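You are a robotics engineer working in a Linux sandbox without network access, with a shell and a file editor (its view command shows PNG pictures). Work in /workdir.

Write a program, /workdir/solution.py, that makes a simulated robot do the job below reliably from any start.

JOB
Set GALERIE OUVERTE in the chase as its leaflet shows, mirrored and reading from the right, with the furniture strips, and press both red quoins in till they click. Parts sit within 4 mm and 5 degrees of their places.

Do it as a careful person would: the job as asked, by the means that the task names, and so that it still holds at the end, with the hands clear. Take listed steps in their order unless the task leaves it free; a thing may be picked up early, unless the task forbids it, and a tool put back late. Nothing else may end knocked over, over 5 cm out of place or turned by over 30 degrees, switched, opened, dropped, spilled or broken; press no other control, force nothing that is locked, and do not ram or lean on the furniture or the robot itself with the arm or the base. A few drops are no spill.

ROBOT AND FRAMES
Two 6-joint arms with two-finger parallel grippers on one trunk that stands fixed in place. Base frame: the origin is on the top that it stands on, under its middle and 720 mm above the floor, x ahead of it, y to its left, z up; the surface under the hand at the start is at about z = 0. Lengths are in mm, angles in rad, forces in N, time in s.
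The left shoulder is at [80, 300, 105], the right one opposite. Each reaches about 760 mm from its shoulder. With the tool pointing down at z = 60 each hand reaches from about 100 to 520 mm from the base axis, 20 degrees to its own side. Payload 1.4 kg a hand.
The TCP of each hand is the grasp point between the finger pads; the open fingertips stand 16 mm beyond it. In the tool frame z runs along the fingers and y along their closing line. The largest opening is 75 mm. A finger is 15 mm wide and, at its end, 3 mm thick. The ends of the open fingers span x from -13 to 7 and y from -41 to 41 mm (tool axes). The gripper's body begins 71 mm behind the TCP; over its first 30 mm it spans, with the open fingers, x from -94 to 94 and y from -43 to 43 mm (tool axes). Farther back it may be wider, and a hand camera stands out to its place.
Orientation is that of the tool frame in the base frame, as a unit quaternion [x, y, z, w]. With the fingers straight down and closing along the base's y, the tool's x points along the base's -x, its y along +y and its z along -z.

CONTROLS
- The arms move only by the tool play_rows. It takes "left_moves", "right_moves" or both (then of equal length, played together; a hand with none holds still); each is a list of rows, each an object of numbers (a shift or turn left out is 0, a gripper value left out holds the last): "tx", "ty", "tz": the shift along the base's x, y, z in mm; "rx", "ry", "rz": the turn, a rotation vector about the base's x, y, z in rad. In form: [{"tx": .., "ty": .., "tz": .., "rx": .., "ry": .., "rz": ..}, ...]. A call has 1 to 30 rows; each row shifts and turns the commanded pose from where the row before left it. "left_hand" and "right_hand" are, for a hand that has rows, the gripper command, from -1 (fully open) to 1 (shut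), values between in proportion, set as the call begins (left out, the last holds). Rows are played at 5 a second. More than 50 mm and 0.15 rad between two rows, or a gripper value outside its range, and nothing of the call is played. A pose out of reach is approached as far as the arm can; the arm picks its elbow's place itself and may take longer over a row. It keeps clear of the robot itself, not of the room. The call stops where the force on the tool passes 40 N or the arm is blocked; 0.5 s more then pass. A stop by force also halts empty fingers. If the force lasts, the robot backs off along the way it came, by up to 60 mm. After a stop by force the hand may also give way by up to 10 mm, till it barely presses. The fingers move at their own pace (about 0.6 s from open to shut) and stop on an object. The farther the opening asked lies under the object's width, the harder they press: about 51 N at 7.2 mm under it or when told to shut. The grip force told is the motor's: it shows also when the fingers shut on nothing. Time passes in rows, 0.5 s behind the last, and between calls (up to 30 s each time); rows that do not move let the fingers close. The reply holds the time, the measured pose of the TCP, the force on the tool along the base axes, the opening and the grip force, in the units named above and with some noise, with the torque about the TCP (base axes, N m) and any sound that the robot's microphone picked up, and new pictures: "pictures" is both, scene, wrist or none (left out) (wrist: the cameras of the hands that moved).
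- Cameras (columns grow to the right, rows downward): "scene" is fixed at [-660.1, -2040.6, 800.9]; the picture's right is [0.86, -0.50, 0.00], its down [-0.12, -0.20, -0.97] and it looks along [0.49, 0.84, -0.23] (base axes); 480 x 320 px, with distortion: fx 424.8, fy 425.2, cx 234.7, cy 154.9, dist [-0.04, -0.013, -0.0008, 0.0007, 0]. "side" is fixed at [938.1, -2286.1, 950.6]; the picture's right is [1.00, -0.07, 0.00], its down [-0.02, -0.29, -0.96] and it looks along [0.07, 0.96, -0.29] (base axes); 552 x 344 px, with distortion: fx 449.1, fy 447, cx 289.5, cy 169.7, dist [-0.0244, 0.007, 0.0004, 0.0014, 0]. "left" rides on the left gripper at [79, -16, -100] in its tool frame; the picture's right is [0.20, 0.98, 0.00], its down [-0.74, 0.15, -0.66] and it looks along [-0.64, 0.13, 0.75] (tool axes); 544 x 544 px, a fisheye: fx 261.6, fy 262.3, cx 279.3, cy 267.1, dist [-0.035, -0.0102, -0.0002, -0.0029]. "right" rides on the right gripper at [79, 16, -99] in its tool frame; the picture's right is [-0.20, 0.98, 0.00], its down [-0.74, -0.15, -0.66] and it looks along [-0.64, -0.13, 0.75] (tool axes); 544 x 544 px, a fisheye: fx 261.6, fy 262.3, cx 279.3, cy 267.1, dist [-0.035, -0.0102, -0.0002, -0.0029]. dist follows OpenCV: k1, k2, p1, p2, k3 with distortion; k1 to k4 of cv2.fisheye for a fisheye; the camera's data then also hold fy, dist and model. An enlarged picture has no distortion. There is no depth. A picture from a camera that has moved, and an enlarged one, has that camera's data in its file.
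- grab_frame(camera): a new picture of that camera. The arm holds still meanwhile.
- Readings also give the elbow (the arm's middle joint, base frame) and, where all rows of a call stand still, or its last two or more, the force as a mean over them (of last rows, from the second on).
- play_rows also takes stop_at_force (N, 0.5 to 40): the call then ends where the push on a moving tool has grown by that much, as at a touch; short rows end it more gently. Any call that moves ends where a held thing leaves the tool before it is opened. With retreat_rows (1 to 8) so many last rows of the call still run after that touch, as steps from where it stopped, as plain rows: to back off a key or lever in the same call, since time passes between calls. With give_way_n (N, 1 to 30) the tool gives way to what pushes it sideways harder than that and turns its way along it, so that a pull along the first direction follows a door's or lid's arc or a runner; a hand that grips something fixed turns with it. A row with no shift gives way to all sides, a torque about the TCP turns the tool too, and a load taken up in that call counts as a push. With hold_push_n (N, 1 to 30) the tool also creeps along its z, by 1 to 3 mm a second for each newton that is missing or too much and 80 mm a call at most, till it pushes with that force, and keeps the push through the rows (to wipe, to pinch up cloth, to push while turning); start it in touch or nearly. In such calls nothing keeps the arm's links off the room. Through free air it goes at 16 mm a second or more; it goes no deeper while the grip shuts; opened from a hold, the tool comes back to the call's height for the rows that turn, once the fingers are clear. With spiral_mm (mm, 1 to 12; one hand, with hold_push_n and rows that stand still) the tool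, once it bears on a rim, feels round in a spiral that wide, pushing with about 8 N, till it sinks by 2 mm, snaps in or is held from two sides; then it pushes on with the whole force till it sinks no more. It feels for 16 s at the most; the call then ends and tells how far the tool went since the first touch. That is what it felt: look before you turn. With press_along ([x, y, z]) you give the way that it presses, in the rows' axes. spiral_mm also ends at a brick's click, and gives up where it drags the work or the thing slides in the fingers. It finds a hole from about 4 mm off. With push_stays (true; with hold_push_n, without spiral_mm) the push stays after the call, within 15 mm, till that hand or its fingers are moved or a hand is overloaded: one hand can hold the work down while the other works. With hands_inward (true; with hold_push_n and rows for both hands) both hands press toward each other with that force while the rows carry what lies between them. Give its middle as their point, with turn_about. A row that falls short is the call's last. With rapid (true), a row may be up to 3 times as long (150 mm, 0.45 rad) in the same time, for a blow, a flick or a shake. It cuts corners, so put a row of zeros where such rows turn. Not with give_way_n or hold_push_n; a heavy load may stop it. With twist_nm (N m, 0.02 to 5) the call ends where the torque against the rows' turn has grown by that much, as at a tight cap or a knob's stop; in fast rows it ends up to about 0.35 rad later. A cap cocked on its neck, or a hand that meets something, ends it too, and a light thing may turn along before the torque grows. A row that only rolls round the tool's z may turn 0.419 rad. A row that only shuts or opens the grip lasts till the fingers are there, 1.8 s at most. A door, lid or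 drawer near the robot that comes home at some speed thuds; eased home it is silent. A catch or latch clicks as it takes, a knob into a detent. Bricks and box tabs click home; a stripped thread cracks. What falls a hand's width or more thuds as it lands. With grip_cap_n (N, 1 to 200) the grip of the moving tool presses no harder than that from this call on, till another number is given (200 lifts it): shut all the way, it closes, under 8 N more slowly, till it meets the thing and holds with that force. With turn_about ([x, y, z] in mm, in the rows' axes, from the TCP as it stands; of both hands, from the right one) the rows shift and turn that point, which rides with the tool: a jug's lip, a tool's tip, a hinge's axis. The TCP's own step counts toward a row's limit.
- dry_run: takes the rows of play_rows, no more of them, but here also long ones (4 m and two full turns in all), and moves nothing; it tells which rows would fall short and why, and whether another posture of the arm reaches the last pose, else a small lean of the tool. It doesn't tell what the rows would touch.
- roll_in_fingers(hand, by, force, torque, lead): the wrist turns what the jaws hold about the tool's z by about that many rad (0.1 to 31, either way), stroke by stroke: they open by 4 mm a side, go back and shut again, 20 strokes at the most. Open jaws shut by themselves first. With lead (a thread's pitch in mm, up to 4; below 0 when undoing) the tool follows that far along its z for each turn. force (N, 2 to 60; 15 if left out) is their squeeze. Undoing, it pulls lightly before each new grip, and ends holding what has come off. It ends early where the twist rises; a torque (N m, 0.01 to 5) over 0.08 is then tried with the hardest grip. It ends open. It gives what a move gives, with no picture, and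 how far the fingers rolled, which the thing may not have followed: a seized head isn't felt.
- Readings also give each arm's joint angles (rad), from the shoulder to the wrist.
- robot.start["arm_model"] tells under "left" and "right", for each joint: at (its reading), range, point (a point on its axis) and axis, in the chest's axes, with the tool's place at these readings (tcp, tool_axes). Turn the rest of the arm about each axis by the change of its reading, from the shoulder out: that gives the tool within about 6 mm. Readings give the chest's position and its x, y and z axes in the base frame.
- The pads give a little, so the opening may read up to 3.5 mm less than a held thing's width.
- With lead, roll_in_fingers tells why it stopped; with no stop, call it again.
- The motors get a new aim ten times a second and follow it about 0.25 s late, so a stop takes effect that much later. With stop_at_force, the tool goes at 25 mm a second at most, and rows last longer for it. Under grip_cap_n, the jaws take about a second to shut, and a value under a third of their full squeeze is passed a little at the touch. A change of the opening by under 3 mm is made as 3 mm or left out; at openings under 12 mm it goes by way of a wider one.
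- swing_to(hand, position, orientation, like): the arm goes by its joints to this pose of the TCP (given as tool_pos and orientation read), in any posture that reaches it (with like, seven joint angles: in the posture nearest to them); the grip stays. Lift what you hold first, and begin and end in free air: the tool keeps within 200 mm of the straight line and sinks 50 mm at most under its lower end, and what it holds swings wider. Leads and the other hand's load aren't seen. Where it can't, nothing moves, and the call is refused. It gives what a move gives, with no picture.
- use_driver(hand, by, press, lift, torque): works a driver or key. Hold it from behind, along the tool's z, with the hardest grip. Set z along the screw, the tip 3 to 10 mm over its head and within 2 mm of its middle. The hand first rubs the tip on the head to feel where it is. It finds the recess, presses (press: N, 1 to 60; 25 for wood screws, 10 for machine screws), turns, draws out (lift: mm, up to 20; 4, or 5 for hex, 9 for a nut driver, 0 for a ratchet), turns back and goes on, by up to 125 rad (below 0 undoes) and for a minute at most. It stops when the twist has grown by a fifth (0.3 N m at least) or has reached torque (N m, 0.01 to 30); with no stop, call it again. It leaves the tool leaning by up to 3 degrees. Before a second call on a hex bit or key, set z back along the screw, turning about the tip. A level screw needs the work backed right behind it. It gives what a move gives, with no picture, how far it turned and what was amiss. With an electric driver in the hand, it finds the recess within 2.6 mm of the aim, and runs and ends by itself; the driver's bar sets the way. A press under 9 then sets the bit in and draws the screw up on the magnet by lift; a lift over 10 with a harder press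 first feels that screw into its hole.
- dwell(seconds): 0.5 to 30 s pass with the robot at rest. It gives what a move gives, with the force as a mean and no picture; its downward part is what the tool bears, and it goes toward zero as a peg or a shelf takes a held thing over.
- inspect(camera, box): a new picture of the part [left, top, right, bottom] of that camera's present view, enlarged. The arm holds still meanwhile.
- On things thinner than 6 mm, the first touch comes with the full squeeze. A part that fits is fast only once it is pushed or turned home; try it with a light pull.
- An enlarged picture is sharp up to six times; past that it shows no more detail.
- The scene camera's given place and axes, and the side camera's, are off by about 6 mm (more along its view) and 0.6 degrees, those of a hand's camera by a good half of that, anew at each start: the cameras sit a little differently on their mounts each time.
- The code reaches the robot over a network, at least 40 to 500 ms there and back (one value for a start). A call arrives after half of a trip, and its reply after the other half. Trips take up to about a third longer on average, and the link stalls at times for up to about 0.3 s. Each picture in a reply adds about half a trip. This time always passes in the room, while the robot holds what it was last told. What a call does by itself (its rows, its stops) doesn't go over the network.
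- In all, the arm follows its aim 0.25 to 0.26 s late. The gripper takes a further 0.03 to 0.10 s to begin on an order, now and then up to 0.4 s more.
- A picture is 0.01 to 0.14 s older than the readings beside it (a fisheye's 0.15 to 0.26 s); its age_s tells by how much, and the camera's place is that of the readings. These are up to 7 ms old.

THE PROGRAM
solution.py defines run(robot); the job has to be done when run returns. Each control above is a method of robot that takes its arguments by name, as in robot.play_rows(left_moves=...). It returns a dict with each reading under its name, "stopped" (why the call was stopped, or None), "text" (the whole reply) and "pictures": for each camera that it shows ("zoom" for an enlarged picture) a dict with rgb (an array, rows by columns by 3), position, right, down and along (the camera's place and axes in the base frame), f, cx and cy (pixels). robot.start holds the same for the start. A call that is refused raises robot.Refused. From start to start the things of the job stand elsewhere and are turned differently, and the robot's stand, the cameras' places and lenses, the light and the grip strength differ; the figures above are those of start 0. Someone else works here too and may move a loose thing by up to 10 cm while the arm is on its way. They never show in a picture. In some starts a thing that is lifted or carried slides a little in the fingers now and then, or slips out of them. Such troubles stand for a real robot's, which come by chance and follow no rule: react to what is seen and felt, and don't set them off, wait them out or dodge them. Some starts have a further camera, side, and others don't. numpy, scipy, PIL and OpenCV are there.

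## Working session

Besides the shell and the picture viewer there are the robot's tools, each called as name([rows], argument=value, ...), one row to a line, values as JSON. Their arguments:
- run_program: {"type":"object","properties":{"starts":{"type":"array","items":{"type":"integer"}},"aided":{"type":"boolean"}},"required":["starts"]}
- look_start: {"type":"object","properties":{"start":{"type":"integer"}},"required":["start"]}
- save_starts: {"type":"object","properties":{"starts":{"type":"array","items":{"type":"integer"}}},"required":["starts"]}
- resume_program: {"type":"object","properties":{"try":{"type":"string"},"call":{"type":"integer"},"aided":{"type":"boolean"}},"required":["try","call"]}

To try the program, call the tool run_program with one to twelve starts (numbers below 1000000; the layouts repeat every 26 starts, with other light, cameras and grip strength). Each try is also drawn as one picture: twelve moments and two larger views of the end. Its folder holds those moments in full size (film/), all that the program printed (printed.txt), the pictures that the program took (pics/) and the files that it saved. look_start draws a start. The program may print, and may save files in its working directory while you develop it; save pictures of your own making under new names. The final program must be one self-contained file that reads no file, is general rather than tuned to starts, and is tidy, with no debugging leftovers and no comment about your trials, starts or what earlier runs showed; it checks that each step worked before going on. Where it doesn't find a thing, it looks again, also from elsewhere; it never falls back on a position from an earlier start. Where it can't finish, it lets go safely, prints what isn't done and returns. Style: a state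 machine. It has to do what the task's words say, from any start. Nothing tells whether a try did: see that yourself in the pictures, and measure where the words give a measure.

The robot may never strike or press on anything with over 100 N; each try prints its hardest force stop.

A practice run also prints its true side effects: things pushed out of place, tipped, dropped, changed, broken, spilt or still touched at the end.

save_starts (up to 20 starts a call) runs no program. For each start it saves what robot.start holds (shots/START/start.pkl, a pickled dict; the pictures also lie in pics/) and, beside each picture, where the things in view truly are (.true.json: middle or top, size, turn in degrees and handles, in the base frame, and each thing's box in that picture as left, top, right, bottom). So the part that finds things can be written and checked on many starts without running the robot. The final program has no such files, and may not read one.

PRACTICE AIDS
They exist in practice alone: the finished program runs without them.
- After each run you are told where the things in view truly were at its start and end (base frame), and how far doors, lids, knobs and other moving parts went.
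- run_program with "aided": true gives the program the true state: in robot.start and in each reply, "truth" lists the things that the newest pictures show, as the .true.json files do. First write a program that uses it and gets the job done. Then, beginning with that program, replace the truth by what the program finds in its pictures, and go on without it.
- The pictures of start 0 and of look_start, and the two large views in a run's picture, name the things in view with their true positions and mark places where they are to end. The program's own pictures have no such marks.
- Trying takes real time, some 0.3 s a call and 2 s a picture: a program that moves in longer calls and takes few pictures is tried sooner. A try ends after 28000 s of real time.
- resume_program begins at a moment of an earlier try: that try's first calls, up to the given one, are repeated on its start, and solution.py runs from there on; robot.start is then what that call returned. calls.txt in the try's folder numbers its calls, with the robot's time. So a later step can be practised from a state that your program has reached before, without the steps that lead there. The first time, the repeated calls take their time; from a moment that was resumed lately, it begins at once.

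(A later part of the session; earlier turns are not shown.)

View /tmp/m.png

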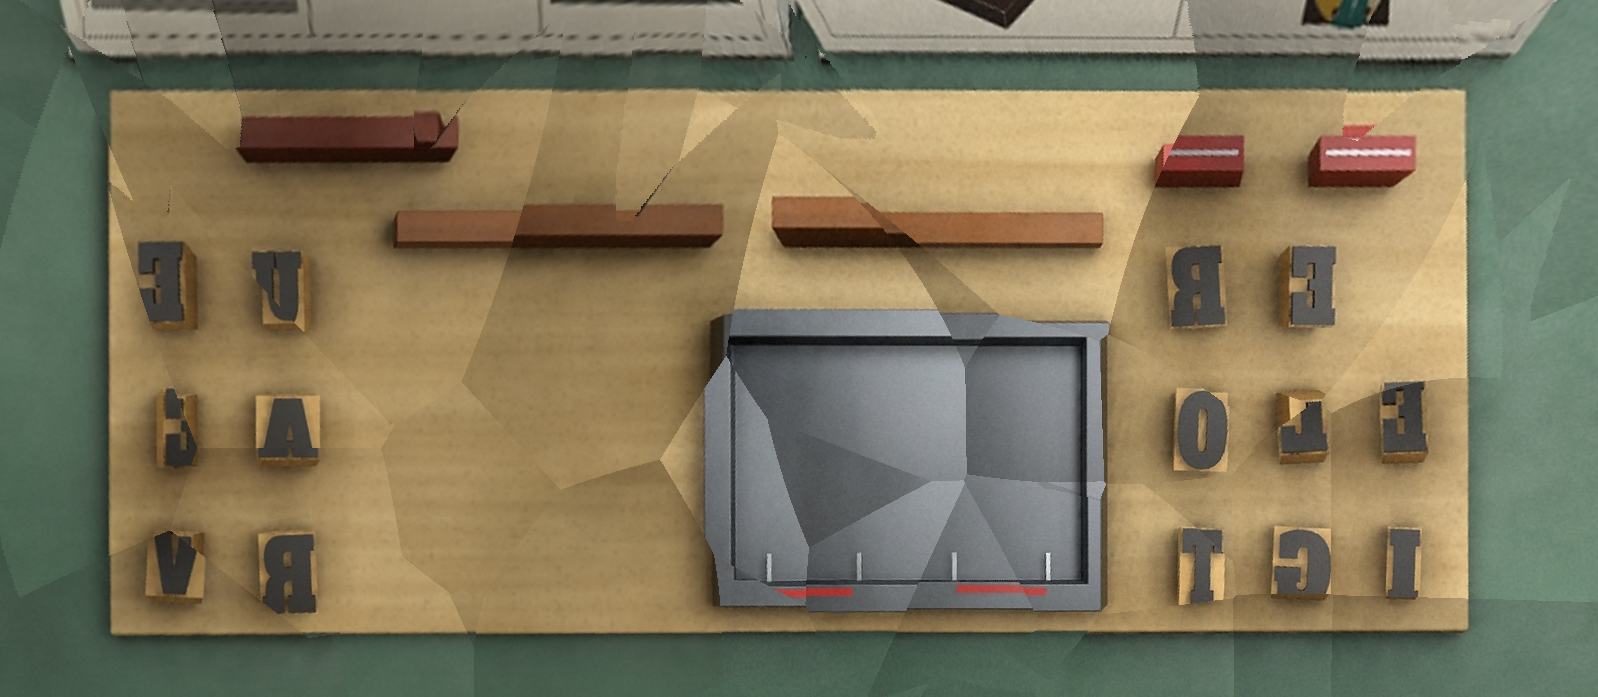

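```bash
cd /workdir; ls dev runs; cat dev/build.sh; cat dev/p1_model.py
```

```text
dev:
__pycache__
above.png
build.sh
calib.py
calposes.pkl
dbg.py
exp.py
glyph.pkl
glyph_extract.py
glyph_hand.py
glyphs.txt
kin.py
main.py
mont.py
p1_model.py
p2_vision.py
vis0.py

runs:
002_start1
004_start0
005_start0
006_start0
007_start0
008_start0
009_start0
#!/bin/bash
cd /workdir/dev
python3 - <<'PY'
import os
s=''.join(open(f).read() for f in ('p1_model.py','p2_vision.py','p2b_detect.py','p3_arm.py','p4_job.py') if os.path.exists(f))
s=s.replace('#GLYPHS#\n',open('glyphs.txt').read() if os.path.exists('glyphs.txt') else 'GLYPHS = {}\n')
open('main.py','w').write(s.rstrip()+'\n')
PY
"""Sets GALERIE OUVERTE in the chase, adds the furniture and presses the quoins home.

The hand cameras are located against a model of the things on the board, so that every
move is made in the board's frame and not by the motors' readings alone.  The right hand
sets all parts; the left hand passes over those that lie beyond the right one's reach.
Lengths are in mm and angles in rad.
"""
import cv2
import numpy as np
from scipy.spatial.transform import Rotation

# ---------------------------------------------------------------------------- poses


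def pose(position=(0, 0, 0), rotation=None):
    matrix = np.eye(4)
    matrix[:3, 3] = position
    if rotation is not None:
        matrix[:3, :3] = rotation
    return matrix


def turn(vector):
    return pose(rotation=Rotation.from_rotvec(vector).as_matrix())


def flat(x, y, z, yaw=0.0):
    return pose((x, y, z)) @ turn((0, 0, yaw))


def inverse(matrix):
    return pose(-matrix[:3, :3].T @ matrix[:3, 3], matrix[:3, :3].T)


def apply(matrix, points):
    return np.asarray(points, float) @ matrix[:3, :3].T + matrix[:3, 3]


def nudged(matrix, step):
    """The pose shifted by step[:3] and turned about its own origin by step[3:]."""
    return pose(matrix[:3, 3] + step[:3], turn(step[3:])[:3, :3] @ matrix[:3, :3])


def difference(matrix, other):
    """The step that nudges other to matrix."""
    rotation = Rotation.from_matrix(matrix[:3, :3] @ other[:3, :3].T)
    return np.r_[matrix[:3, 3] - other[:3, 3], rotation.as_rotvec()]


def yaw_of(matrix):
    return np.arctan2(-matrix[0, 1], matrix[1, 1])


def wrap(angle, period=2 * np.pi):
    return (angle + period / 2) % period - period / 2


def length(vector):
    return float(np.linalg.norm(vector))


# ---------------------------------------------------------------------------- the things
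# A thing's origin is the middle of its underside.  As set in the chase, its x points
# away from the robot and its y to the left.

BOARD_TOP = 12.0
BOARD_SIZE = (320.0, 800.0, 12.0)
CHASE_SIZE = (168.0, 234.0, 16.0)
HOLLOW = (138.0, 204.0)
FLOOR = 3.0
SEATS = (-55.0, 55.0)
LETTER_DEPTH, LETTER_HEIGHT, SHOULDER = 42.0, 23.0, 20.0
LETTER_WIDTH = {"G": 31.0, "A": 33.0, "L": 25.6, "E": 24.0, "R": 29.5, "I": 17.5,
                "O": 27.7, "U": 26.4, "V": 30.0, "T": 23.0}
BAR_SIZE = {"long strip": (17.0, 186.0, 16.0), "short strip": (17.0, 119.0, 16.0),
            "quoin": (18.0, 50.0, 22.0)}

#GLYPHS#

# Usual colours of the materials: lit from above, and on a side.
COLOURS = {
    "table": ((85, 115, 95), (85, 115, 95)),
    "board": ((200, 165, 108), (130, 98, 55)),
    "wood": ((190, 148, 80), (135, 96, 45)),
    "ink": ((62, 61, 62), (35, 33, 30)),
    "iron": ((112, 116, 124), (42, 44, 48)),
    "white": ((200, 200, 200), (90, 90, 90)),
    "mark": ((185, 55, 55), (185, 55, 55)),
    "long strip": ((142, 82, 48), (78, 40, 18)),
    "short strip": ((102, 48, 42), (55, 20, 14)),
    "quoin": ((165, 52, 56), (95, 20, 18)),
}
MATERIAL = {name: 2 * index for index, name in enumerate(COLOURS)}
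PALETTE = np.array([colour for pair in COLOURS.values() for colour in pair], float)
GLYPH_SCALE = 8


def block(size, centre=(0.0, 0.0), foot=0.0):
    low = np.array([centre[0] - size[0] / 2, centre[1] - size[1] / 2, foot])
    return low, low + size


def points_along(start, end, spacing, margin):
    span = length(end - start)
    count = max(int((span - 2 * margin) / spacing), 1)
    share = (margin + (np.arange(count) + 0.5) * (span - 2 * margin) / count) / span
    return start + share[:, None] * (end - start), np.tile((end - start) / span, (count, 1))


def box_edges(low, high, spacing, top_only=False):
    ring = np.array([(low[0], low[1]), (high[0], low[1]), (high[0], high[1]), (low[0], high[1])])
    lines = []
    for here, there in zip(ring, np.roll(ring, -1, axis=0)):
        lines.append((np.r_[here, high[2]], np.r_[there, high[2]]))
        if not top_only:
            lines.append((np.r_[here, low[2]], np.r_[there, low[2]]))
            lines.append((np.r_[here, low[2]], np.r_[here, high[2]]))
    return [points_along(a, b, spacing, 1.2) for a, b in lines if length(b - a) > 3]


class Thing:
    """A rigid thing made of boxes, with points on its edges for fitting it to pictures."""

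    def __init__(self, kind, place=None):
        self.kind = kind
        self.pose = np.eye(4) if place is None else place
        self.is_letter = kind in LETTER_WIDTH
        self.glyph = None
        if kind == "board":
            self.size = np.array(BOARD_SIZE)
            self.boxes = [(*block(self.size), "board")]
            edges = box_edges(*block(self.size), 5.0)
        elif kind == "chase":
            edges = self._shape_chase()
        elif self.is_letter:
            self.size = np.array([LETTER_DEPTH, LETTER_WIDTH[kind], LETTER_HEIGHT])
            body = block((*self.size[:2], SHOULDER))
            self.boxes = [(*body, "wood")]
            edges = box_edges(*body, 3.0)
        else:
            self.size = np.array(BAR_SIZE[kind])
            self.boxes = [(*block(self.size), kind)]
            edges = box_edges(*block(self.size), 2.0)
            if kind == "quoin":
                stripe = block((2.4, 44.0, 0.05), foot=self.size[2])
                self.boxes.append((*stripe, "white"))
                edges += box_edges(*stripe, 3.0, top_only=True)
        self.relief_from = sum(len(points) for points, _ in edges)
        if self.is_letter and kind in GLYPHS:
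            edges += self._shape_glyph()
        self.points = np.vstack([points for points, _ in edges])
        self.tangents = np.vstack([tangents for _, tangents in edges])

    def _shape_chase(self):
        self.size = np.array(CHASE_SIZE)
        depth, width, height = CHASE_SIZE
        rim = (depth - HOLLOW[0]) / 2
        self.boxes = [(*block((depth, width, FLOOR)), "iron")]
        for side in (-1, 1):
            self.boxes.append((*block((rim, width, height), (side * (depth - rim) / 2, 0)), "iron"))
            self.boxes.append((*block((depth, rim, height), (0, side * (width - rim) / 2)), "iron"))
        edges = box_edges(*block(self.size), 2.5)
        edges += box_edges(*block((*HOLLOW, height)), 2.5, top_only=True)
        for seat in SEATS:
            mark = block((4.0, 50.0, 0.05), (-HOLLOW[0] / 2 - 4.0, seat), height)
            self.boxes.append((*mark, "mark"))
            edges += box_edges(*mark, 2.5, top_only=True)
            for side in (-1, 1):
                tick = block((16.0, 2.5, 3.0), (-HOLLOW[0] / 2 + 8.0, seat + side * 27.0), FLOOR)
                self.boxes.append((*tick, "white"))
        return edges

    def _shape_glyph(self):
        outlines = [np.array(ring.split(), float).reshape(-1, 2) / 10 for ring in GLYPHS[self.kind]]
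        self.glyph = np.zeros((48 * GLYPH_SCALE, 48 * GLYPH_SCALE), np.uint8)
        cv2.fillPoly(self.glyph, [np.round((ring[:, ::-1] + 24) * GLYPH_SCALE).astype(np.int32)
                                  for ring in outlines], 1)
        edges = []
        for ring in outlines:
            corners = np.c_[ring, np.full(len(ring), LETTER_HEIGHT)]
            for a, b in zip(corners, np.roll(corners, -1, axis=0)):
                if length(b - a) > 1.5:
                    edges.append(points_along(a, b, 1.6, 0.5))
        return edges

    def inked(self, points):
        cell = np.clip(np.round((points[:, :2] + 24) * GLYPH_SCALE), 0, len(self.glyph) - 1).astype(int)
        return self.glyph[cell[:, 0], cell[:, 1]] > 0

    def edges_from(self, eye):
        """Edge points and their directions in the board's frame, as they show from the eye."""
        points = self.points.copy()
        relief, along = points[self.relief_from:], self.tangents[self.relief_from:]
        to_eye = apply(inverse(self.pose), eye) - relief
        facing = along[:, 1] * to_eye[:, 0] - along[:, 0] * to_eye[:, 1] > 0
        relief[facing, 2] = SHOULDER
        return apply(self.pose, points), self.tangents @ self.pose[:3, :3].T

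    def hit(self, eye, rays):
        """For each ray, the distance to this thing and the index of the colour met there."""
        eye, rays = apply(inverse(self.pose), eye), rays @ self.pose[:3, :3]
        rays = np.where(np.abs(rays) < 1e-9, 1e-9, rays)
        distance, colour = np.full(len(rays), np.inf), np.zeros(len(rays), int)
        for low, high, material in self.boxes:
            first, second = (low - eye) / rays, (high - eye) / rays
            entries = np.minimum(first, second)
            entry = entries.max(axis=1)
            met = (entry <= np.maximum(first, second).min(axis=1)) & (entry > 0) & (entry < distance)
            distance[met] = entry[met]
            colour[met] = MATERIAL[material] + (np.abs(self.pose[2, entries[met].argmax(axis=1)]) < 0.7)
        if self.glyph is not None:
            for level in np.linspace(LETTER_HEIGHT, SHOULDER + 0.05, 4):
                entry = (level - eye[2]) / rays[:, 2]
                met = (entry > 0) & (entry < distance) & self.inked(eye + entry[:, None] * rays)
                distance[met] = entry[met]
                colour[met] = MATERIAL["ink"] + (level < LETTER_HEIGHT)
        return distance, colour

    @property
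    def centre(self):
        return apply(self.pose, (0, 0, self.size[2] / 2))

    def footprint(self, margin=0.0):
        signs = np.array([(-1, -1), (1, -1), (1, 1), (-1, 1)])
        return apply(self.pose, np.c_[signs * (self.size[:2] / 2 + margin), np.zeros(4)])[:, :2]


def cast(things, eye, rays):
    """For each ray: the distance, the index of the thing (-1 for the table) and the colour met."""
    distance = eye[2] / np.maximum(-rays[:, 2], 1e-6)
    owner, colour = np.full(len(rays), -1), np.full(len(rays), MATERIAL["table"])
    for index, thing in enumerate(things):
        offset = thing.centre - eye
        near = np.flatnonzero(offset @ offset - (rays @ offset) ** 2 < thing.size @ thing.size / 4 + 1)
        if len(near):
            reach, met_colour = thing.hit(eye, rays[near])
            met = reach < distance[near]
            distance[near[met]], owner[near[met]], colour[near[met]] = reach[met], index, met_colour[met]
    return distance, owner, colour
```

```bash
cd /workdir; cat dev/p2_vision.py; cat dev/dbg.py; cat dev/calib.py; cat dev/exp.py; cat dev/kin.py
```

```text
# ---------------------------------------------------------------------------- pictures

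TIP = 16.0
# Sections of a finger: height in the tool's z, its span in x, and its thickness.
FINGER = ((TIP, -6.0, 6.5, 2.2), (-10.0, -27.0, 7.0, 8.0), (-35.0, -48.0, 8.0, 19.0),
          (-58.0, -52.0, 9.0, 36.0), (-72.0, -52.0, 12.0, 36.0))
PALM = np.array([(x, y, z) for x in (-55, 14) for y in (-70, -20, 20, 70) for z in (-67, -100, -150)])


def finger_corners(section, side, opening):
    height, back, front, thickness = section
    return [(x, side * (opening / 2 + y), height) for x in (back, front) for y in (0, thickness)]


class View:
    """A hand camera's picture, with the camera's pose in the board's frame."""

    def __init__(self, picture, camera, mount, opening):
        self.picture, self.pose = picture, camera
        self.rgb = picture["rgb"].astype(np.float32)
        self.focal = np.array([picture["f"], picture.get("fy", picture["f"])])
        self.middle = np.array([picture["cx"], picture["cy"]])
        self.lens = picture["dist"] if picture.get("model") == "fisheye" else None
        self.clear = self._clear_pixels(mount, opening)

    @property
    def eye(self):
        return self.pose[:3, 3]

    def _bend(self, angle):
        k, square = self.lens, angle * angle
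        return 1 + square * (k[0] + square * (k[1] + square * (k[2] + square * k[3])))

    def pixels_of(self, local):
        if self.lens is None:
            scale = 1 / np.maximum(local[:, 2], 1e-3)
        else:
            radius = np.hypot(local[:, 0], local[:, 1]) + 1e-9
            angle = np.minimum(np.arctan2(radius, local[:, 2]), 1.3)
            scale = angle * self._bend(angle) / radius
        return local[:, :2] * scale[:, None] * self.focal + self.middle

    def project(self, points):
        return self.pixels_of(apply(inverse(self.pose), points))

    def rays(self, pixels):
        plane = (pixels - self.middle) / self.focal
        radius = np.hypot(plane[:, 0], plane[:, 1]) + 1e-9
        angle = np.arctan(radius) if self.lens is None else radius
        for _ in range(0 if self.lens is None else 6):
            angle = radius / self._bend(np.minimum(angle, 1.3))
        return np.c_[plane * (np.sin(angle) / radius)[:, None], np.cos(angle)] @ self.pose[:3, :3].T

    def _clear_pixels(self, mount, opening):
        """Marks the pixels that show the room, and not the hand or the lens's dark rim."""
        rows, columns = self.rgb.shape[:2]
        clear = np.zeros((rows, columns), np.uint8)
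        if self.lens is None:
            clear[3:-3, 3:-3] = 1
        else:
            cv2.circle(clear, tuple(int(v) for v in np.round(self.middle)), min(rows, columns) // 2 - 6, 1, -1)
            clear[:3], clear[-3:], clear[:, :3], clear[:, -3:] = 0, 0, 0, 0
        solids = [finger_corners(a, side, opening) + finger_corners(b, side, opening)
                  for side in (-1, 1) for a, b in zip(FINGER, FINGER[1:])]
        for solid in solids + [PALM]:
            hull = cv2.convexHull(np.round(self.pixels_of(apply(inverse(mount), solid))).astype(np.int32))
            cv2.fillConvexPoly(clear, hull, 0)
        return cv2.erode(clear, np.ones((7, 7), np.uint8))

    def is_clear(self, pixels):
        cell = np.round(np.clip(pixels, 0, np.array(self.clear.shape[::-1]) - 1)).astype(int)
        return self.clear[cell[..., 1], cell[..., 0]] > 0

    def colours_at(self, pixels):
        pixels = pixels.astype(np.float32)
        return cv2.remap(self.rgb, pixels[..., 0], pixels[..., 1], cv2.INTER_LINEAR)


def tone(rgb):
    """Brightness, redness and greenness on a log scale, where a colour cast is only an offset."""
    red, green, blue = np.moveaxis(np.log(np.maximum(rgb, 0) + 10.0), -1, 0)
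    return np.stack([(red + green + blue) / 3, red - blue, green - (red + blue) / 2], axis=-1)


PALETTE_TONE = tone(PALETTE)


def expected_edges(view, things, wanted):
    """The visible edge points of the wanted things, with the change of tone across each."""
    parts = [thing.edges_from(view.eye) for thing in wanted]
    owner = np.concatenate([np.full(len(points), things.index(thing))
                            for thing, (points, _) in zip(wanted, parts)])
    points, tangents = (np.vstack(column) for column in zip(*parts))
    pixels = view.project(points)
    along = view.project(points + 0.5 * tangents) - pixels
    stretch = np.linalg.norm(along, axis=1) + 1e-9
    normals = along[:, ::-1] * (1, -1) / stretch[:, None]
    keep = view.is_clear(pixels) & (stretch > 0.15)
    owner, points, pixels, normals, stretch = (a[keep] for a in (owner, points, pixels, normals, stretch))
    offset = points - view.eye
    reach = np.linalg.norm(offset, axis=1)
    rays = np.vstack([offset / reach[:, None]] + [view.rays(pixels + s * normals) for s in (-1.6, -0.3, 0.3, 1.6)])
    distance, _, colour = (a.reshape(5, -1) for a in cast(things, view.eye, rays))
    change = PALETTE_TONE[colour[4]] - PALETTE_TONE[colour[1]]
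    contrast = np.linalg.norm(change / (0.3, 0.12, 0.08), axis=1)
    keep = ((distance[0] > reach - 0.7) & (contrast > 1.1)
            & (colour[1] // 2 == colour[2] // 2) & (colour[3] // 2 == colour[4] // 2) & (colour[2] != colour[3]))
    weight = np.minimum(stretch * 2.5, 1.0) * np.minimum(contrast / 3, 1.0)
    return tuple(a[keep] for a in (owner, points, pixels, normals, change, weight))


def find_edges(view, pixels, normals, change, radius, count=3):
    """Searches along each normal for steps of the expected kind; gives their offsets and merits."""
    offsets = np.arange(-radius - 2, radius + 2.01, 0.5)
    line = pixels[:, None] + offsets[None, :, None] * normals[:, None]
    side = normals[:, None, ::-1] * (0.8, -0.8)
    profile = sum(view.colours_at(line + k * side) for k in (-1, 0, 1)) / 3
    tones = tone(profile)
    seen = tones[:, 8:] - tones[:, :-8]
    spread = (0.25, 0.07, 0.05) + np.abs(change) * (0.45, 0.3, 0.3) + 0.12 * np.abs(change[:, 1:]).max(axis=1)[:, None]
    direction = change / spread ** 2
    response = np.einsum("nsk,nk->ns", seen, direction) / np.einsum("nk,nk->n", change, direction)[:, None]
    mismatch = (((seen - change[:, None]) / spread[:, None]) ** 2).sum(axis=2)
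    per_channel = direction @ np.array([(1 / 3, 1 / 3, 1 / 3), (1, 0, -1), (-0.5, 1, -0.5)])
    level = (profile[:, 8:] + profile[:, :-8]) / 2 + 10
    slope = (profile[:, 6:-2] + profile[:, 5:-3] - profile[:, 3:-5] - profile[:, 2:-6])
    step = profile[:, 8:] - profile[:, :-8]
    axis = step + 0.5 * step * (per_channel[:, None] * step > 0)
    sharp = np.einsum("nsk,nsk->ns", slope, axis) / (np.linalg.norm(axis, axis=2) + 1e-6)
    before, here, after = sharp[:, :-2], sharp[:, 1:-1], sharp[:, 2:]
    peak = (here >= before) & (here > after) & (response[:, 1:-1] > 0.3) & view.is_clear(line[:, 5:-5])
    merit = peak * np.minimum(response[:, 1:-1], 1.0) / (1 + mismatch[:, 1:-1] / 4)
    place = offsets[5:-5] + 0.25 * (before - after) / np.minimum(before - 2 * here + after, -1e-6)
    best = np.argsort(-merit, axis=1)[:, :count]
    return np.take_along_axis(place, best, axis=1), np.take_along_axis(merit, best, axis=1)


def fit(view, things, spreads, radii=(10, 6, 3, 2)):
    """Moves the view and the things in spreads so that the things' edges meet those in the picture.

    spreads gives, for the view and for each thing that is to be used, how far it may be off in
    x, y, z and about these axes (0 for what is known).  Returns for each thing the number of its
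    edge points in sight and the share of them that were found.
    """
    used = [thing for thing in things if thing in spreads]
    movers = [view] + used
    slot = np.zeros(len(things), int)
    slot[[things.index(thing) for thing in used]] = np.arange(1, len(movers))
    starts = [mover.pose for mover in movers]
    stiffness = 1 / np.maximum(np.concatenate([spreads[mover] for mover in movers]), 1e-6) ** 2
    for radius in radii:
        owner, points, pixels, normals, change, weight = expected_edges(view, things, used)
        if len(owner) < 5:
            return {thing: (0, 0.0) for thing in used}
        owner = slot[owner]
        place, merit = find_edges(view, pixels, normals, change, radius)
        frames = np.array([mover.pose for mover in movers])[owner]
        local = np.einsum("nji,nj->ni", frames[:, :3, :3], points - frames[:, :3, 3])
        rows = np.arange(len(owner))
        for scale in np.geomspace(0.6 * radius, max(0.25 * radius, 0.6), 4):
            frames = np.array([mover.pose for mover in movers])[owner]
            lever = np.einsum("nij,nj->ni", frames[:, :3, :3], local)
            points = lever + frames[:, :3, 3]
            now = view.project(points)
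            gaps = place - np.einsum("nk,nk->n", now - pixels, normals)[:, None]
            liking = merit / (1 + (gaps / scale) ** 2) ** 2
            choice = liking.argmax(axis=1)
            gap, trust = gaps[rows, choice], liking[rows, choice] * weight / scale ** 2
            pull = np.stack([np.einsum("nk,nk->n", view.project(points + 0.1 * axis) - now, normals) * 10
                             for axis in np.eye(3)], axis=1)
            jacobian = np.zeros((len(owner), len(movers), 6))
            jacobian[:, 0] = -np.c_[pull, np.cross(points - view.eye, pull)]
            jacobian[rows, owner] = np.c_[pull, np.cross(lever, pull)]
            jacobian = jacobian.reshape(len(owner), -1)
            drift = np.concatenate([difference(mover.pose, start) for mover, start in zip(movers, starts)])
            step = np.linalg.solve((jacobian.T * trust) @ jacobian + np.diag(stiffness),
                                   jacobian.T @ (trust * gap) - stiffness * drift)
            for mover, part in zip(movers, step.reshape(-1, 6)):
                mover.pose = nudged(mover.pose, part)
    found = (np.abs(gap) < 1.0) & (merit[rows, choice] > 0.15)
    sight = np.bincount(owner, weight, len(movers))
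    shares = np.bincount(owner, weight * found, len(movers)) / np.maximum(sight, 1e-6)
    return {thing: (sight[index], shares[index]) for index, thing in enumerate(movers) if index}


import sys, pickle; sys.path.insert(0,'/workdir/dev')
import main as M
from main import *
np.set_printoptions(precision=2,suppress=True,linewidth=200)
def campose(p):
    R=np.array([p['right'],p['down'],p['along']],float).T
    U,_,V=np.linalg.svd(R); return pose(p['position'],U@V)
def toolpose(r,h): return pose(r[h+'_tool_pos'],Rotation.from_quat(r[h+'_orientation']).as_matrix())
def mkview(e):
    p=list(e['r']['pictures'].values())[0]; C=campose(p); h=e['hand']; Tl=toolpose(e['last'],h)
    v=View(p,C,inverse(Tl)@C,e['last'][h+'_grip_width']); v.read=C.copy(); v.tool=Tl; v.q=np.array(e['last'][h+'_joint angles']); v.hand=h
    return v
def draw(v,things,s=2,wanted=None,mask=True):
    im=cv2.resize(v.picture['rgb'],None,fx=s,fy=s,interpolation=cv2.INTER_CUBIC).copy()
    if mask:
        cs,_=cv2.findContours(cv2.resize(v.clear,None,fx=s,fy=s,interpolation=cv2.INTER_NEAREST),cv2.RETR_LIST,cv2.CHAIN_APPROX_NONE)
        cv2.drawContours(im,cs,-1,(0,120,255),1)
    o,P,px,n,ch,w=expected_edges(v,things,wanted or things)
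    if len(o):
        pl,me=find_edges(v,px,n,ch,2)
        ok=((np.abs(pl)<1)&(me>0.15)).any(1)
        for u,k in zip(px,ok):
            c=np.round((u+0.5)*s-0.5).astype(int); im[c[1]:c[1]+2,c[0]:c[0]+2]=(0,255,0) if k else (255,0,255)
    return im[::-1,::-1]
def mont(I,c,o='/tmp/m.png',s=1):
    I=[cv2.resize(i,None,fx=s,fy=s,interpolation=cv2.INTER_AREA) for i in I]; I+=[I[0]*0]*(-len(I)%c)
    cv2.imwrite(o,np.vstack([np.hstack(I[i:i+c]) for i in range(0,len(I),c)])[...,::-1])
def rect(v,z,x0,x1,y0,y1,s):
    xs=np.arange(x1,x0,-1/s); ys=np.arange(y1,y0,-1/s); X,Y=np.meshgrid(xs,ys,indexing='ij')
    uv=v.project(np.c_[X.ravel(),Y.ravel(),np.full(X.size,z)]).astype(np.float32).reshape(*X.shape,2)
    return cv2.remap(v.picture['rgb'],uv[...,0],uv[...,1],cv2.INTER_CUBIC)
D=np.radians
START0=[('G',229,-344,-3),('A',307,251,0),('L',309,-344,3),('E',389,-344,-1),('R',227,251,2),('I',229,-404,-2),('E',387,316,1),('O',308,-284,-2),('U',387,251,1),('V',227,316,-3),('E',307,316,0),('R',388,-284,3),('T',228,-284,-1),('E',309,-404,2),('long strip',423,96,0),('long strip',423,-134,0),('short strip',473,216,0),('chase',288,-114,0)]
def world0(): return [Thing(k,flat(x,y,12,D(a))) for k,x,y,a in START0]
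FIX=np.zeros(6); CAM=np.array([8,8,8,.06,.06,.06])
import sys; sys.path.insert(0,'/workdir/dev')
from dbg import *
def views():
    out=[]
    for run in ('008','009'):
        L=pickle.load(open('/workdir/runs/%s_start0/log.pkl'%run,'rb'))
        for e in L:
            if e['r'].get('pictures') and 'hand' in e and (e['tag'] in('cal','call') or e['tag'].endswith('_fish') or e['tag'].startswith('open')) and not e['tag'].startswith('fing'):
                v=mkview(e); v.tag=e['tag']; out.append(v)
    return out
def init(v):
    err=np.r_[-4,4,3,0,D(-3.2),D(-.6)] if v.hand=='right' else np.r_[1,4,1,0,D(2.8),D(-.7)]
    v.pose=nudged(v.tool,err)@inverse(v.tool)@v.read
if __name__=='__main__':
    V=views(); ims=[]
    for v in V:
        init(v); W=world0()
        sp={t:np.array([.3,.3,0,0,0,.005]) for t in W}; sp[v]=CAM*.5
        q=fit(v,W,sp,radii=(14,10,6,3,2)); n=sum(a for a,b in q.values())
        print(v.hand[0],v.tag,v.tool[:3,3].round(),'%.0f'%np.degrees(yaw_of(v.tool)),'%d %.2f'%(n,sum(a*b for a,b in q.values())/n),difference(v.pose@inverse(v.read)@v.tool,v.tool)*[1,1,1,57.3,57.3,57.3])
    pickle.dump([v.pose for v in V],open('/workdir/dev/calposes.pkl','wb'))
    big=[rect(v,12,150,560,-520,420,1.6) for v in V]
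    for i in (11,22,26,33): ims.append(draw(V[i],world0(),s=1.5 if 0 else 2)[250:1088])
    mont(ims,2,s=0.75)
import numpy as np, pickle
from scipy.spatial.transform import Rotation as Rot
DOWN = Rot.from_quat([0,1,0,0])
def ori(yaw=0,pitch=0,roll=0):
    return (Rot.from_euler('z',yaw,degrees=True)*Rot.from_euler('y',-pitch,degrees=True)*Rot.from_euler('x',roll,degrees=True)*DOWN)
KEYS=['tx','ty','tz','rx','ry','rz']
class X:
    def __init__(s,robot):
        s.r=robot; s.last=robot.start; s.log=[]
        s.cmd={h:(np.array(s.last[h+'_tool_pos'],float),Rot.from_quat(s.last[h+'_orientation'])) for h in ('left','right')}
        s.rec('start',robot.start)
    def rec(s,tag,r,**kw):
        s.last=r
        s.log.append(dict(tag=tag,r=r,cmd={h:(c[0].copy(),c[1].as_quat()) for h,c in s.cmd.items()},**kw))
    def go(s,h,p,R=None,tag='go',step=30,still=1,**kw):
        p0,R0=s.cmd[h]; R=R0 if R is None else R
        d=np.array(p,float)-p0; rv=(R*R0.inv()).as_rotvec()
        n=int(max(np.ceil(np.linalg.norm(d)/step),np.ceil(np.linalg.norm(rv)/0.14),1))
        row=dict(zip(KEYS,map(float,np.r_[d,rv]/n)))
        r=s.r.play_rows(**{h+'_moves':[row]*n+[{}]*still},**kw)
        s.cmd[h]=(np.array(p,float),R)
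        if r['stopped'] or 'out of reach' in r['text']:
            print(tag,'STOP',r['stopped'],[l for l in r['text'].split('\n') if 'reach' in l])
            s.cmd[h]=(np.array(r[h+'_tool_pos'],float),Rot.from_quat(r[h+'_orientation']))
        s.rec(tag,r); return r
    def by(s,h,d,**kw): return s.go(h,s.cmd[h][0]+d,**kw)
    def pic(s,h,tag='pic',box=None):
        r=s.r.grab_frame(camera=h) if box is None else s.r.inspect(camera=h,box=box)
        s.log.append(dict(tag=tag,r=r,hand=h,cmd={h:(c[0].copy(),c[1].as_quat()) for h,c in s.cmd.items()},last=s.last)); return r
    def save(s): pickle.dump(s.log,open('log.pkl','wb'))
import numpy as np, pickle
from scipy.spatial.transform import Rotation as Rot
from scipy.optimize import least_squares
class Arm:
    def __init__(s, m, chest):
        s.at=np.array(m['at']); s.rng=np.array(m['range']); s.pt=np.array(m['point'])+chest; s.ax=np.array(m['axis'])
        s.tcp=np.array(m['tcp'])+chest; s.R=np.array(m['tool_axes']).T
    def fk(s,q):
        p=s.tcp.copy(); R=s.R.copy()
        for i in reversed(range(7)):
            if i==2: continue
            r=Rot.from_rotvec(s.ax[i]/np.linalg.norm(s.ax[i])*(q[i]-s.at[i])).as_matrix()
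            p=s.pt[i]+r@(p-s.pt[i]); R=r@R
        return p,R
    def ik(s,p,R,q0=None):
        idx=[0,1,3,4,5,6]
        q0=s.at if q0 is None else q0
        def f(x):
            q=np.zeros(7); q[idx]=x
            pp,RR=s.fk(q)
            return np.r_[pp-p, 200*Rot.from_matrix(RR@R.T).as_rotvec()]
        r=least_squares(f,q0[idx])
        q=np.zeros(7); q[idx]=r.x
        marg=np.minimum(q-s.rng[:,0],s.rng[:,1]-q)[idx]
        return q,np.linalg.norm(r.fun),marg.min(),idx[marg.argmin()]
d=pickle.load(open('/workdir/shots/0/start.pkl','rb'))
arms={h:Arm(d['arm_model'][h],np.array(d['chest position'])) for h in ('left','right')}
DOWN=Rot.from_quat([0,1,0,0])
def ori(yaw=0,pitch=0):
    return (Rot.from_euler('z',yaw,degrees=True)*Rot.from_euler('y',-pitch,degrees=True)*DOWN).as_matrix()
if __name__=='__main__':
    for h in ['right']:
        for y in (-430,-300,-200,-100,0,50):
            for x in (200,230,260,300,350,400,450,480):
                zs=[z for z in range(10,250,10) if (lambda r:r[1]<1 and r[2]>0.02)(arms[h].ik(np.array([x,y,z]),ori()))]
                print(h,x,y,(min(zs),max(zs)) if zs else None,end=' | ')
            print()
    for h in ['left']:
        for y in (350,300,200,100,0,-50,-100,-150,-200,-230):
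            for x in (200,230,260,300,350,400,450,480):
                zs=[z for z in range(10,250,10) if (lambda r:r[1]<1 and r[2]>0.02)(arms[h].ik(np.array([x,y,z]),ori()))]
                print(h,x,y,(min(zs),max(zs)) if zs else None,end=' | ')
            print()
```

View /workdir/start0/pics/000_right.png

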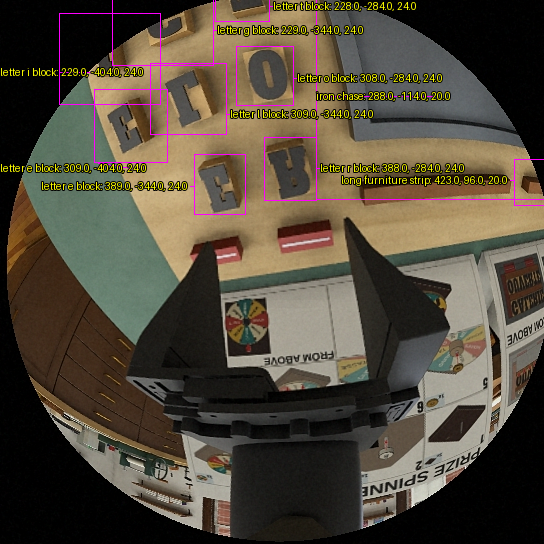

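View /workdir/start0/pics/000_left.png

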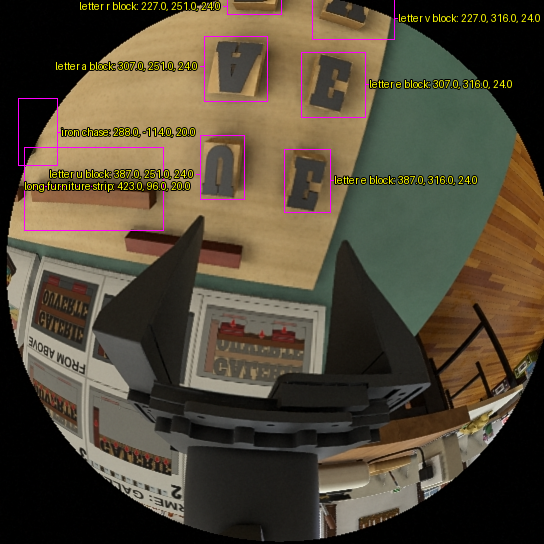

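```bash
cd /workdir; ls shots/0 shots/0/pics; cat shots/0/pics/*right*.true.json | head -c 3500; python3 -c "
import pickle
d=pickle.load(open('shots/0/start.pkl','rb'))
print(d.keys()); print(d['arm_model']['right']); print({k:(v if k!='rgb' else v.shape) for k,v in d['pictures']['right'].items()})"
```

```text
shots/0:
pics
start.pkl

shots/0/pics:
000_left.json
000_left.png
000_left.true.json
000_right.json
000_right.png
000_right.true.json
000_scene.json
000_scene.png
000_scene.true.json
000_side.json
000_side.png
000_side.true.json
{"time_s": 0.0, "things": [{"name": "iron chase", "centre": [288.0, -114.0, 20.0], "size": [234.0, 168.0, 16.0], "yaw": -90.0, "tilt": 0, "foot_top_z": [12.0, 28.0], "box": [316, -8, 549, 199]}, {"name": "letter g block", "centre": [229.0, -344.0, 24.0], "size": [31.0, 42.0, 23.0], "yaw": -93.0, "tilt": 0, "foot_top_z": [12.0, 35.0], "box": [112, -4, 213, 65]}, {"name": "letter a block", "centre": [307.0, 251.0, 24.0], "size": [33.0, 42.0, 23.0], "yaw": -90.0, "tilt": 0, "foot_top_z": [12.0, 35.0]}, {"name": "letter l block", "centre": [309.0, -344.0, 24.0], "size": [26.0, 42.0, 23.0], "yaw": -87.0, "tilt": 0, "foot_top_z": [12.0, 35.0], "box": [150, 63, 226, 134]}, {"name": "letter e block", "centre": [389.0, -344.0, 24.0], "size": [24.0, 42.0, 23.0], "yaw": -91.0, "tilt": 0, "foot_top_z": [12.0, 35.0], "box": [194, 154, 245, 214]}, {"name": "letter r block", "centre": [227.0, 251.0, 24.0], "size": [30.0, 42.0, 23.0], "yaw": -88.0, "tilt": 0, "foot_top_z": [12.0, 35.0]}, {"name": "letter i block", "centre": [229.0, -404.0, 24.0], "size": [18.0, 42.0, 23.0], "yaw": -92.0, "tilt": 0, "foot_top_z": [12.0, 35.0], "box": [59, 13, 160, 104]}, {"name": "letter e block", "centre": [387.0, 316.0, 24.0], "size": [24.0, 42.0, 23.0], "yaw": -89.0,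 "tilt": 0, "foot_top_z": [12.0, 35.0]}, {"name": "long furniture strip", "centre": [423.0, 96.0, 20.0], "size": [186.0, 17.0, 16.0], "yaw": -90.0, "tilt": 0, "foot_top_z": [12.0, 28.0], "box": [514, 159, 550, 205]}, {"name": "letter o block", "centre": [308.0, -284.0, 24.0], "size": [28.0, 42.0, 23.0], "yaw": -92.0, "tilt": 0, "foot_top_z": [12.0, 35.0], "box": [236, 46, 293, 105]}, {"name": "letter u block", "centre": [387.0, 251.0, 24.0], "size": [26.0, 42.0, 23.0], "yaw": -89.0, "tilt": 0, "foot_top_z": [12.0, 35.0]}, {"name": "letter v block", "centre": [227.0, 316.0, 24.0], "size": [30.0, 42.0, 23.0], "yaw": -93.0, "tilt": 0, "foot_top_z": [12.0, 35.0]}, {"name": "letter e block", "centre": [307.0, 316.0, 24.0], "size": [24.0, 42.0, 23.0], "yaw": -90.0, "tilt": 0, "foot_top_z": [12.0, 35.0]}, {"name": "letter r block", "centre": [388.0, -284.0, 24.0], "size": [30.0, 42.0, 23.0], "yaw": -87.0, "tilt": 0, "foot_top_z": [12.0, 35.0], "box": [264, 137, 316, 200]}, {"name": "letter t block", "centre": [228.0, -284.0, 24.0], "size": [23.0, 42.0, 23.0], "yaw": -91.0, "tilt": 0, "foot_top_z": [12.0, 35.0], "box": [215, -9, 269, 21]}, {"name": "letter e block", "centre": [309.0, -404.0, 24.0], "size": [24.0, 42.0, 23.0], "yaw": -88.0, "tilt": 0, "foot_top_z": [12.0, 35.0], "box": [94, 89, 167, 162]}]}dict_keys(['stopped', 'text', 'time_s', 'left_tool_pos', 'left_orientation', 'left_contact_force', 'left_ft_torque', 'left_grip_width', 'left_gripper_force', 'left_joint angles', 'left_elbow', 'right_tool_pos', 'right_orientation', 'right_contact_force', 'right_ft_torque', 'right_grip_width', 'right_gripper_force', 'right_joint angles', 'right_elbow', 'chest position', 'chest axes', 'pictures', 'arm_model'])
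{'at': [0.00628, 0.46251, 0.0, 1.272, 1.44618, 1.56504, 0.00646], 'range': [[-2.58309, 3.01942], [-1.53589, 2.05949], [0.0, 0.0], [0.03491, 3.05433], [-1.53589, 1.53589], [0.03491, 3.10669], [-2.05949, 2.05949]], 'point': [[60.0, -300.0, -40.9], [80.0, -299.8, 0.0], [80.0, -299.8, 0.0], [197.8, -299.1, 236.3], [449.3, -297.5, 255.6], [485.9, -297.3, 180.1], [445.0, -297.4, 146.4]], 'axis': [[0.0, 0.0, 1.0], [-0.0063, 1.0, 0.0], [0.0, 0.0, 0.0], [-0.0063, 1.0, 0.0], [-0.0063, 1.0, 0.0], [-0.9992, -0.0063, 0.039], [-0.039, 0.0056, -0.9992]], 'slides': [False, False, False, False, False, False, False], 'tcp': [395.9, -296.6, 17.2], 'tool_axes': [[-0.9992, 0.0001, 0.039], [0.0003, 1.0, 0.0055], [-0.039, 0.0056, -0.9992]]}
{'position': array([ 322.3, -280.5,  224.9]), 'right': array([ 0.2031,  0.9792, -0.0024]), 'down': array([ 0.7631, -0.1568,  0.6269]), 'along': array([ 0.6135, -0.1291, -0.7791]), 'f': 261.6, 'cx': 279.3, 'cy': 267.1, 'fy': 262.3, 'dist': array([-0.035 , -0.0102, -0.0002, -0.0029]), 'model': 'fisheye', 'age_s': 0.203, 'rgb': (544, 544, 3)}
```

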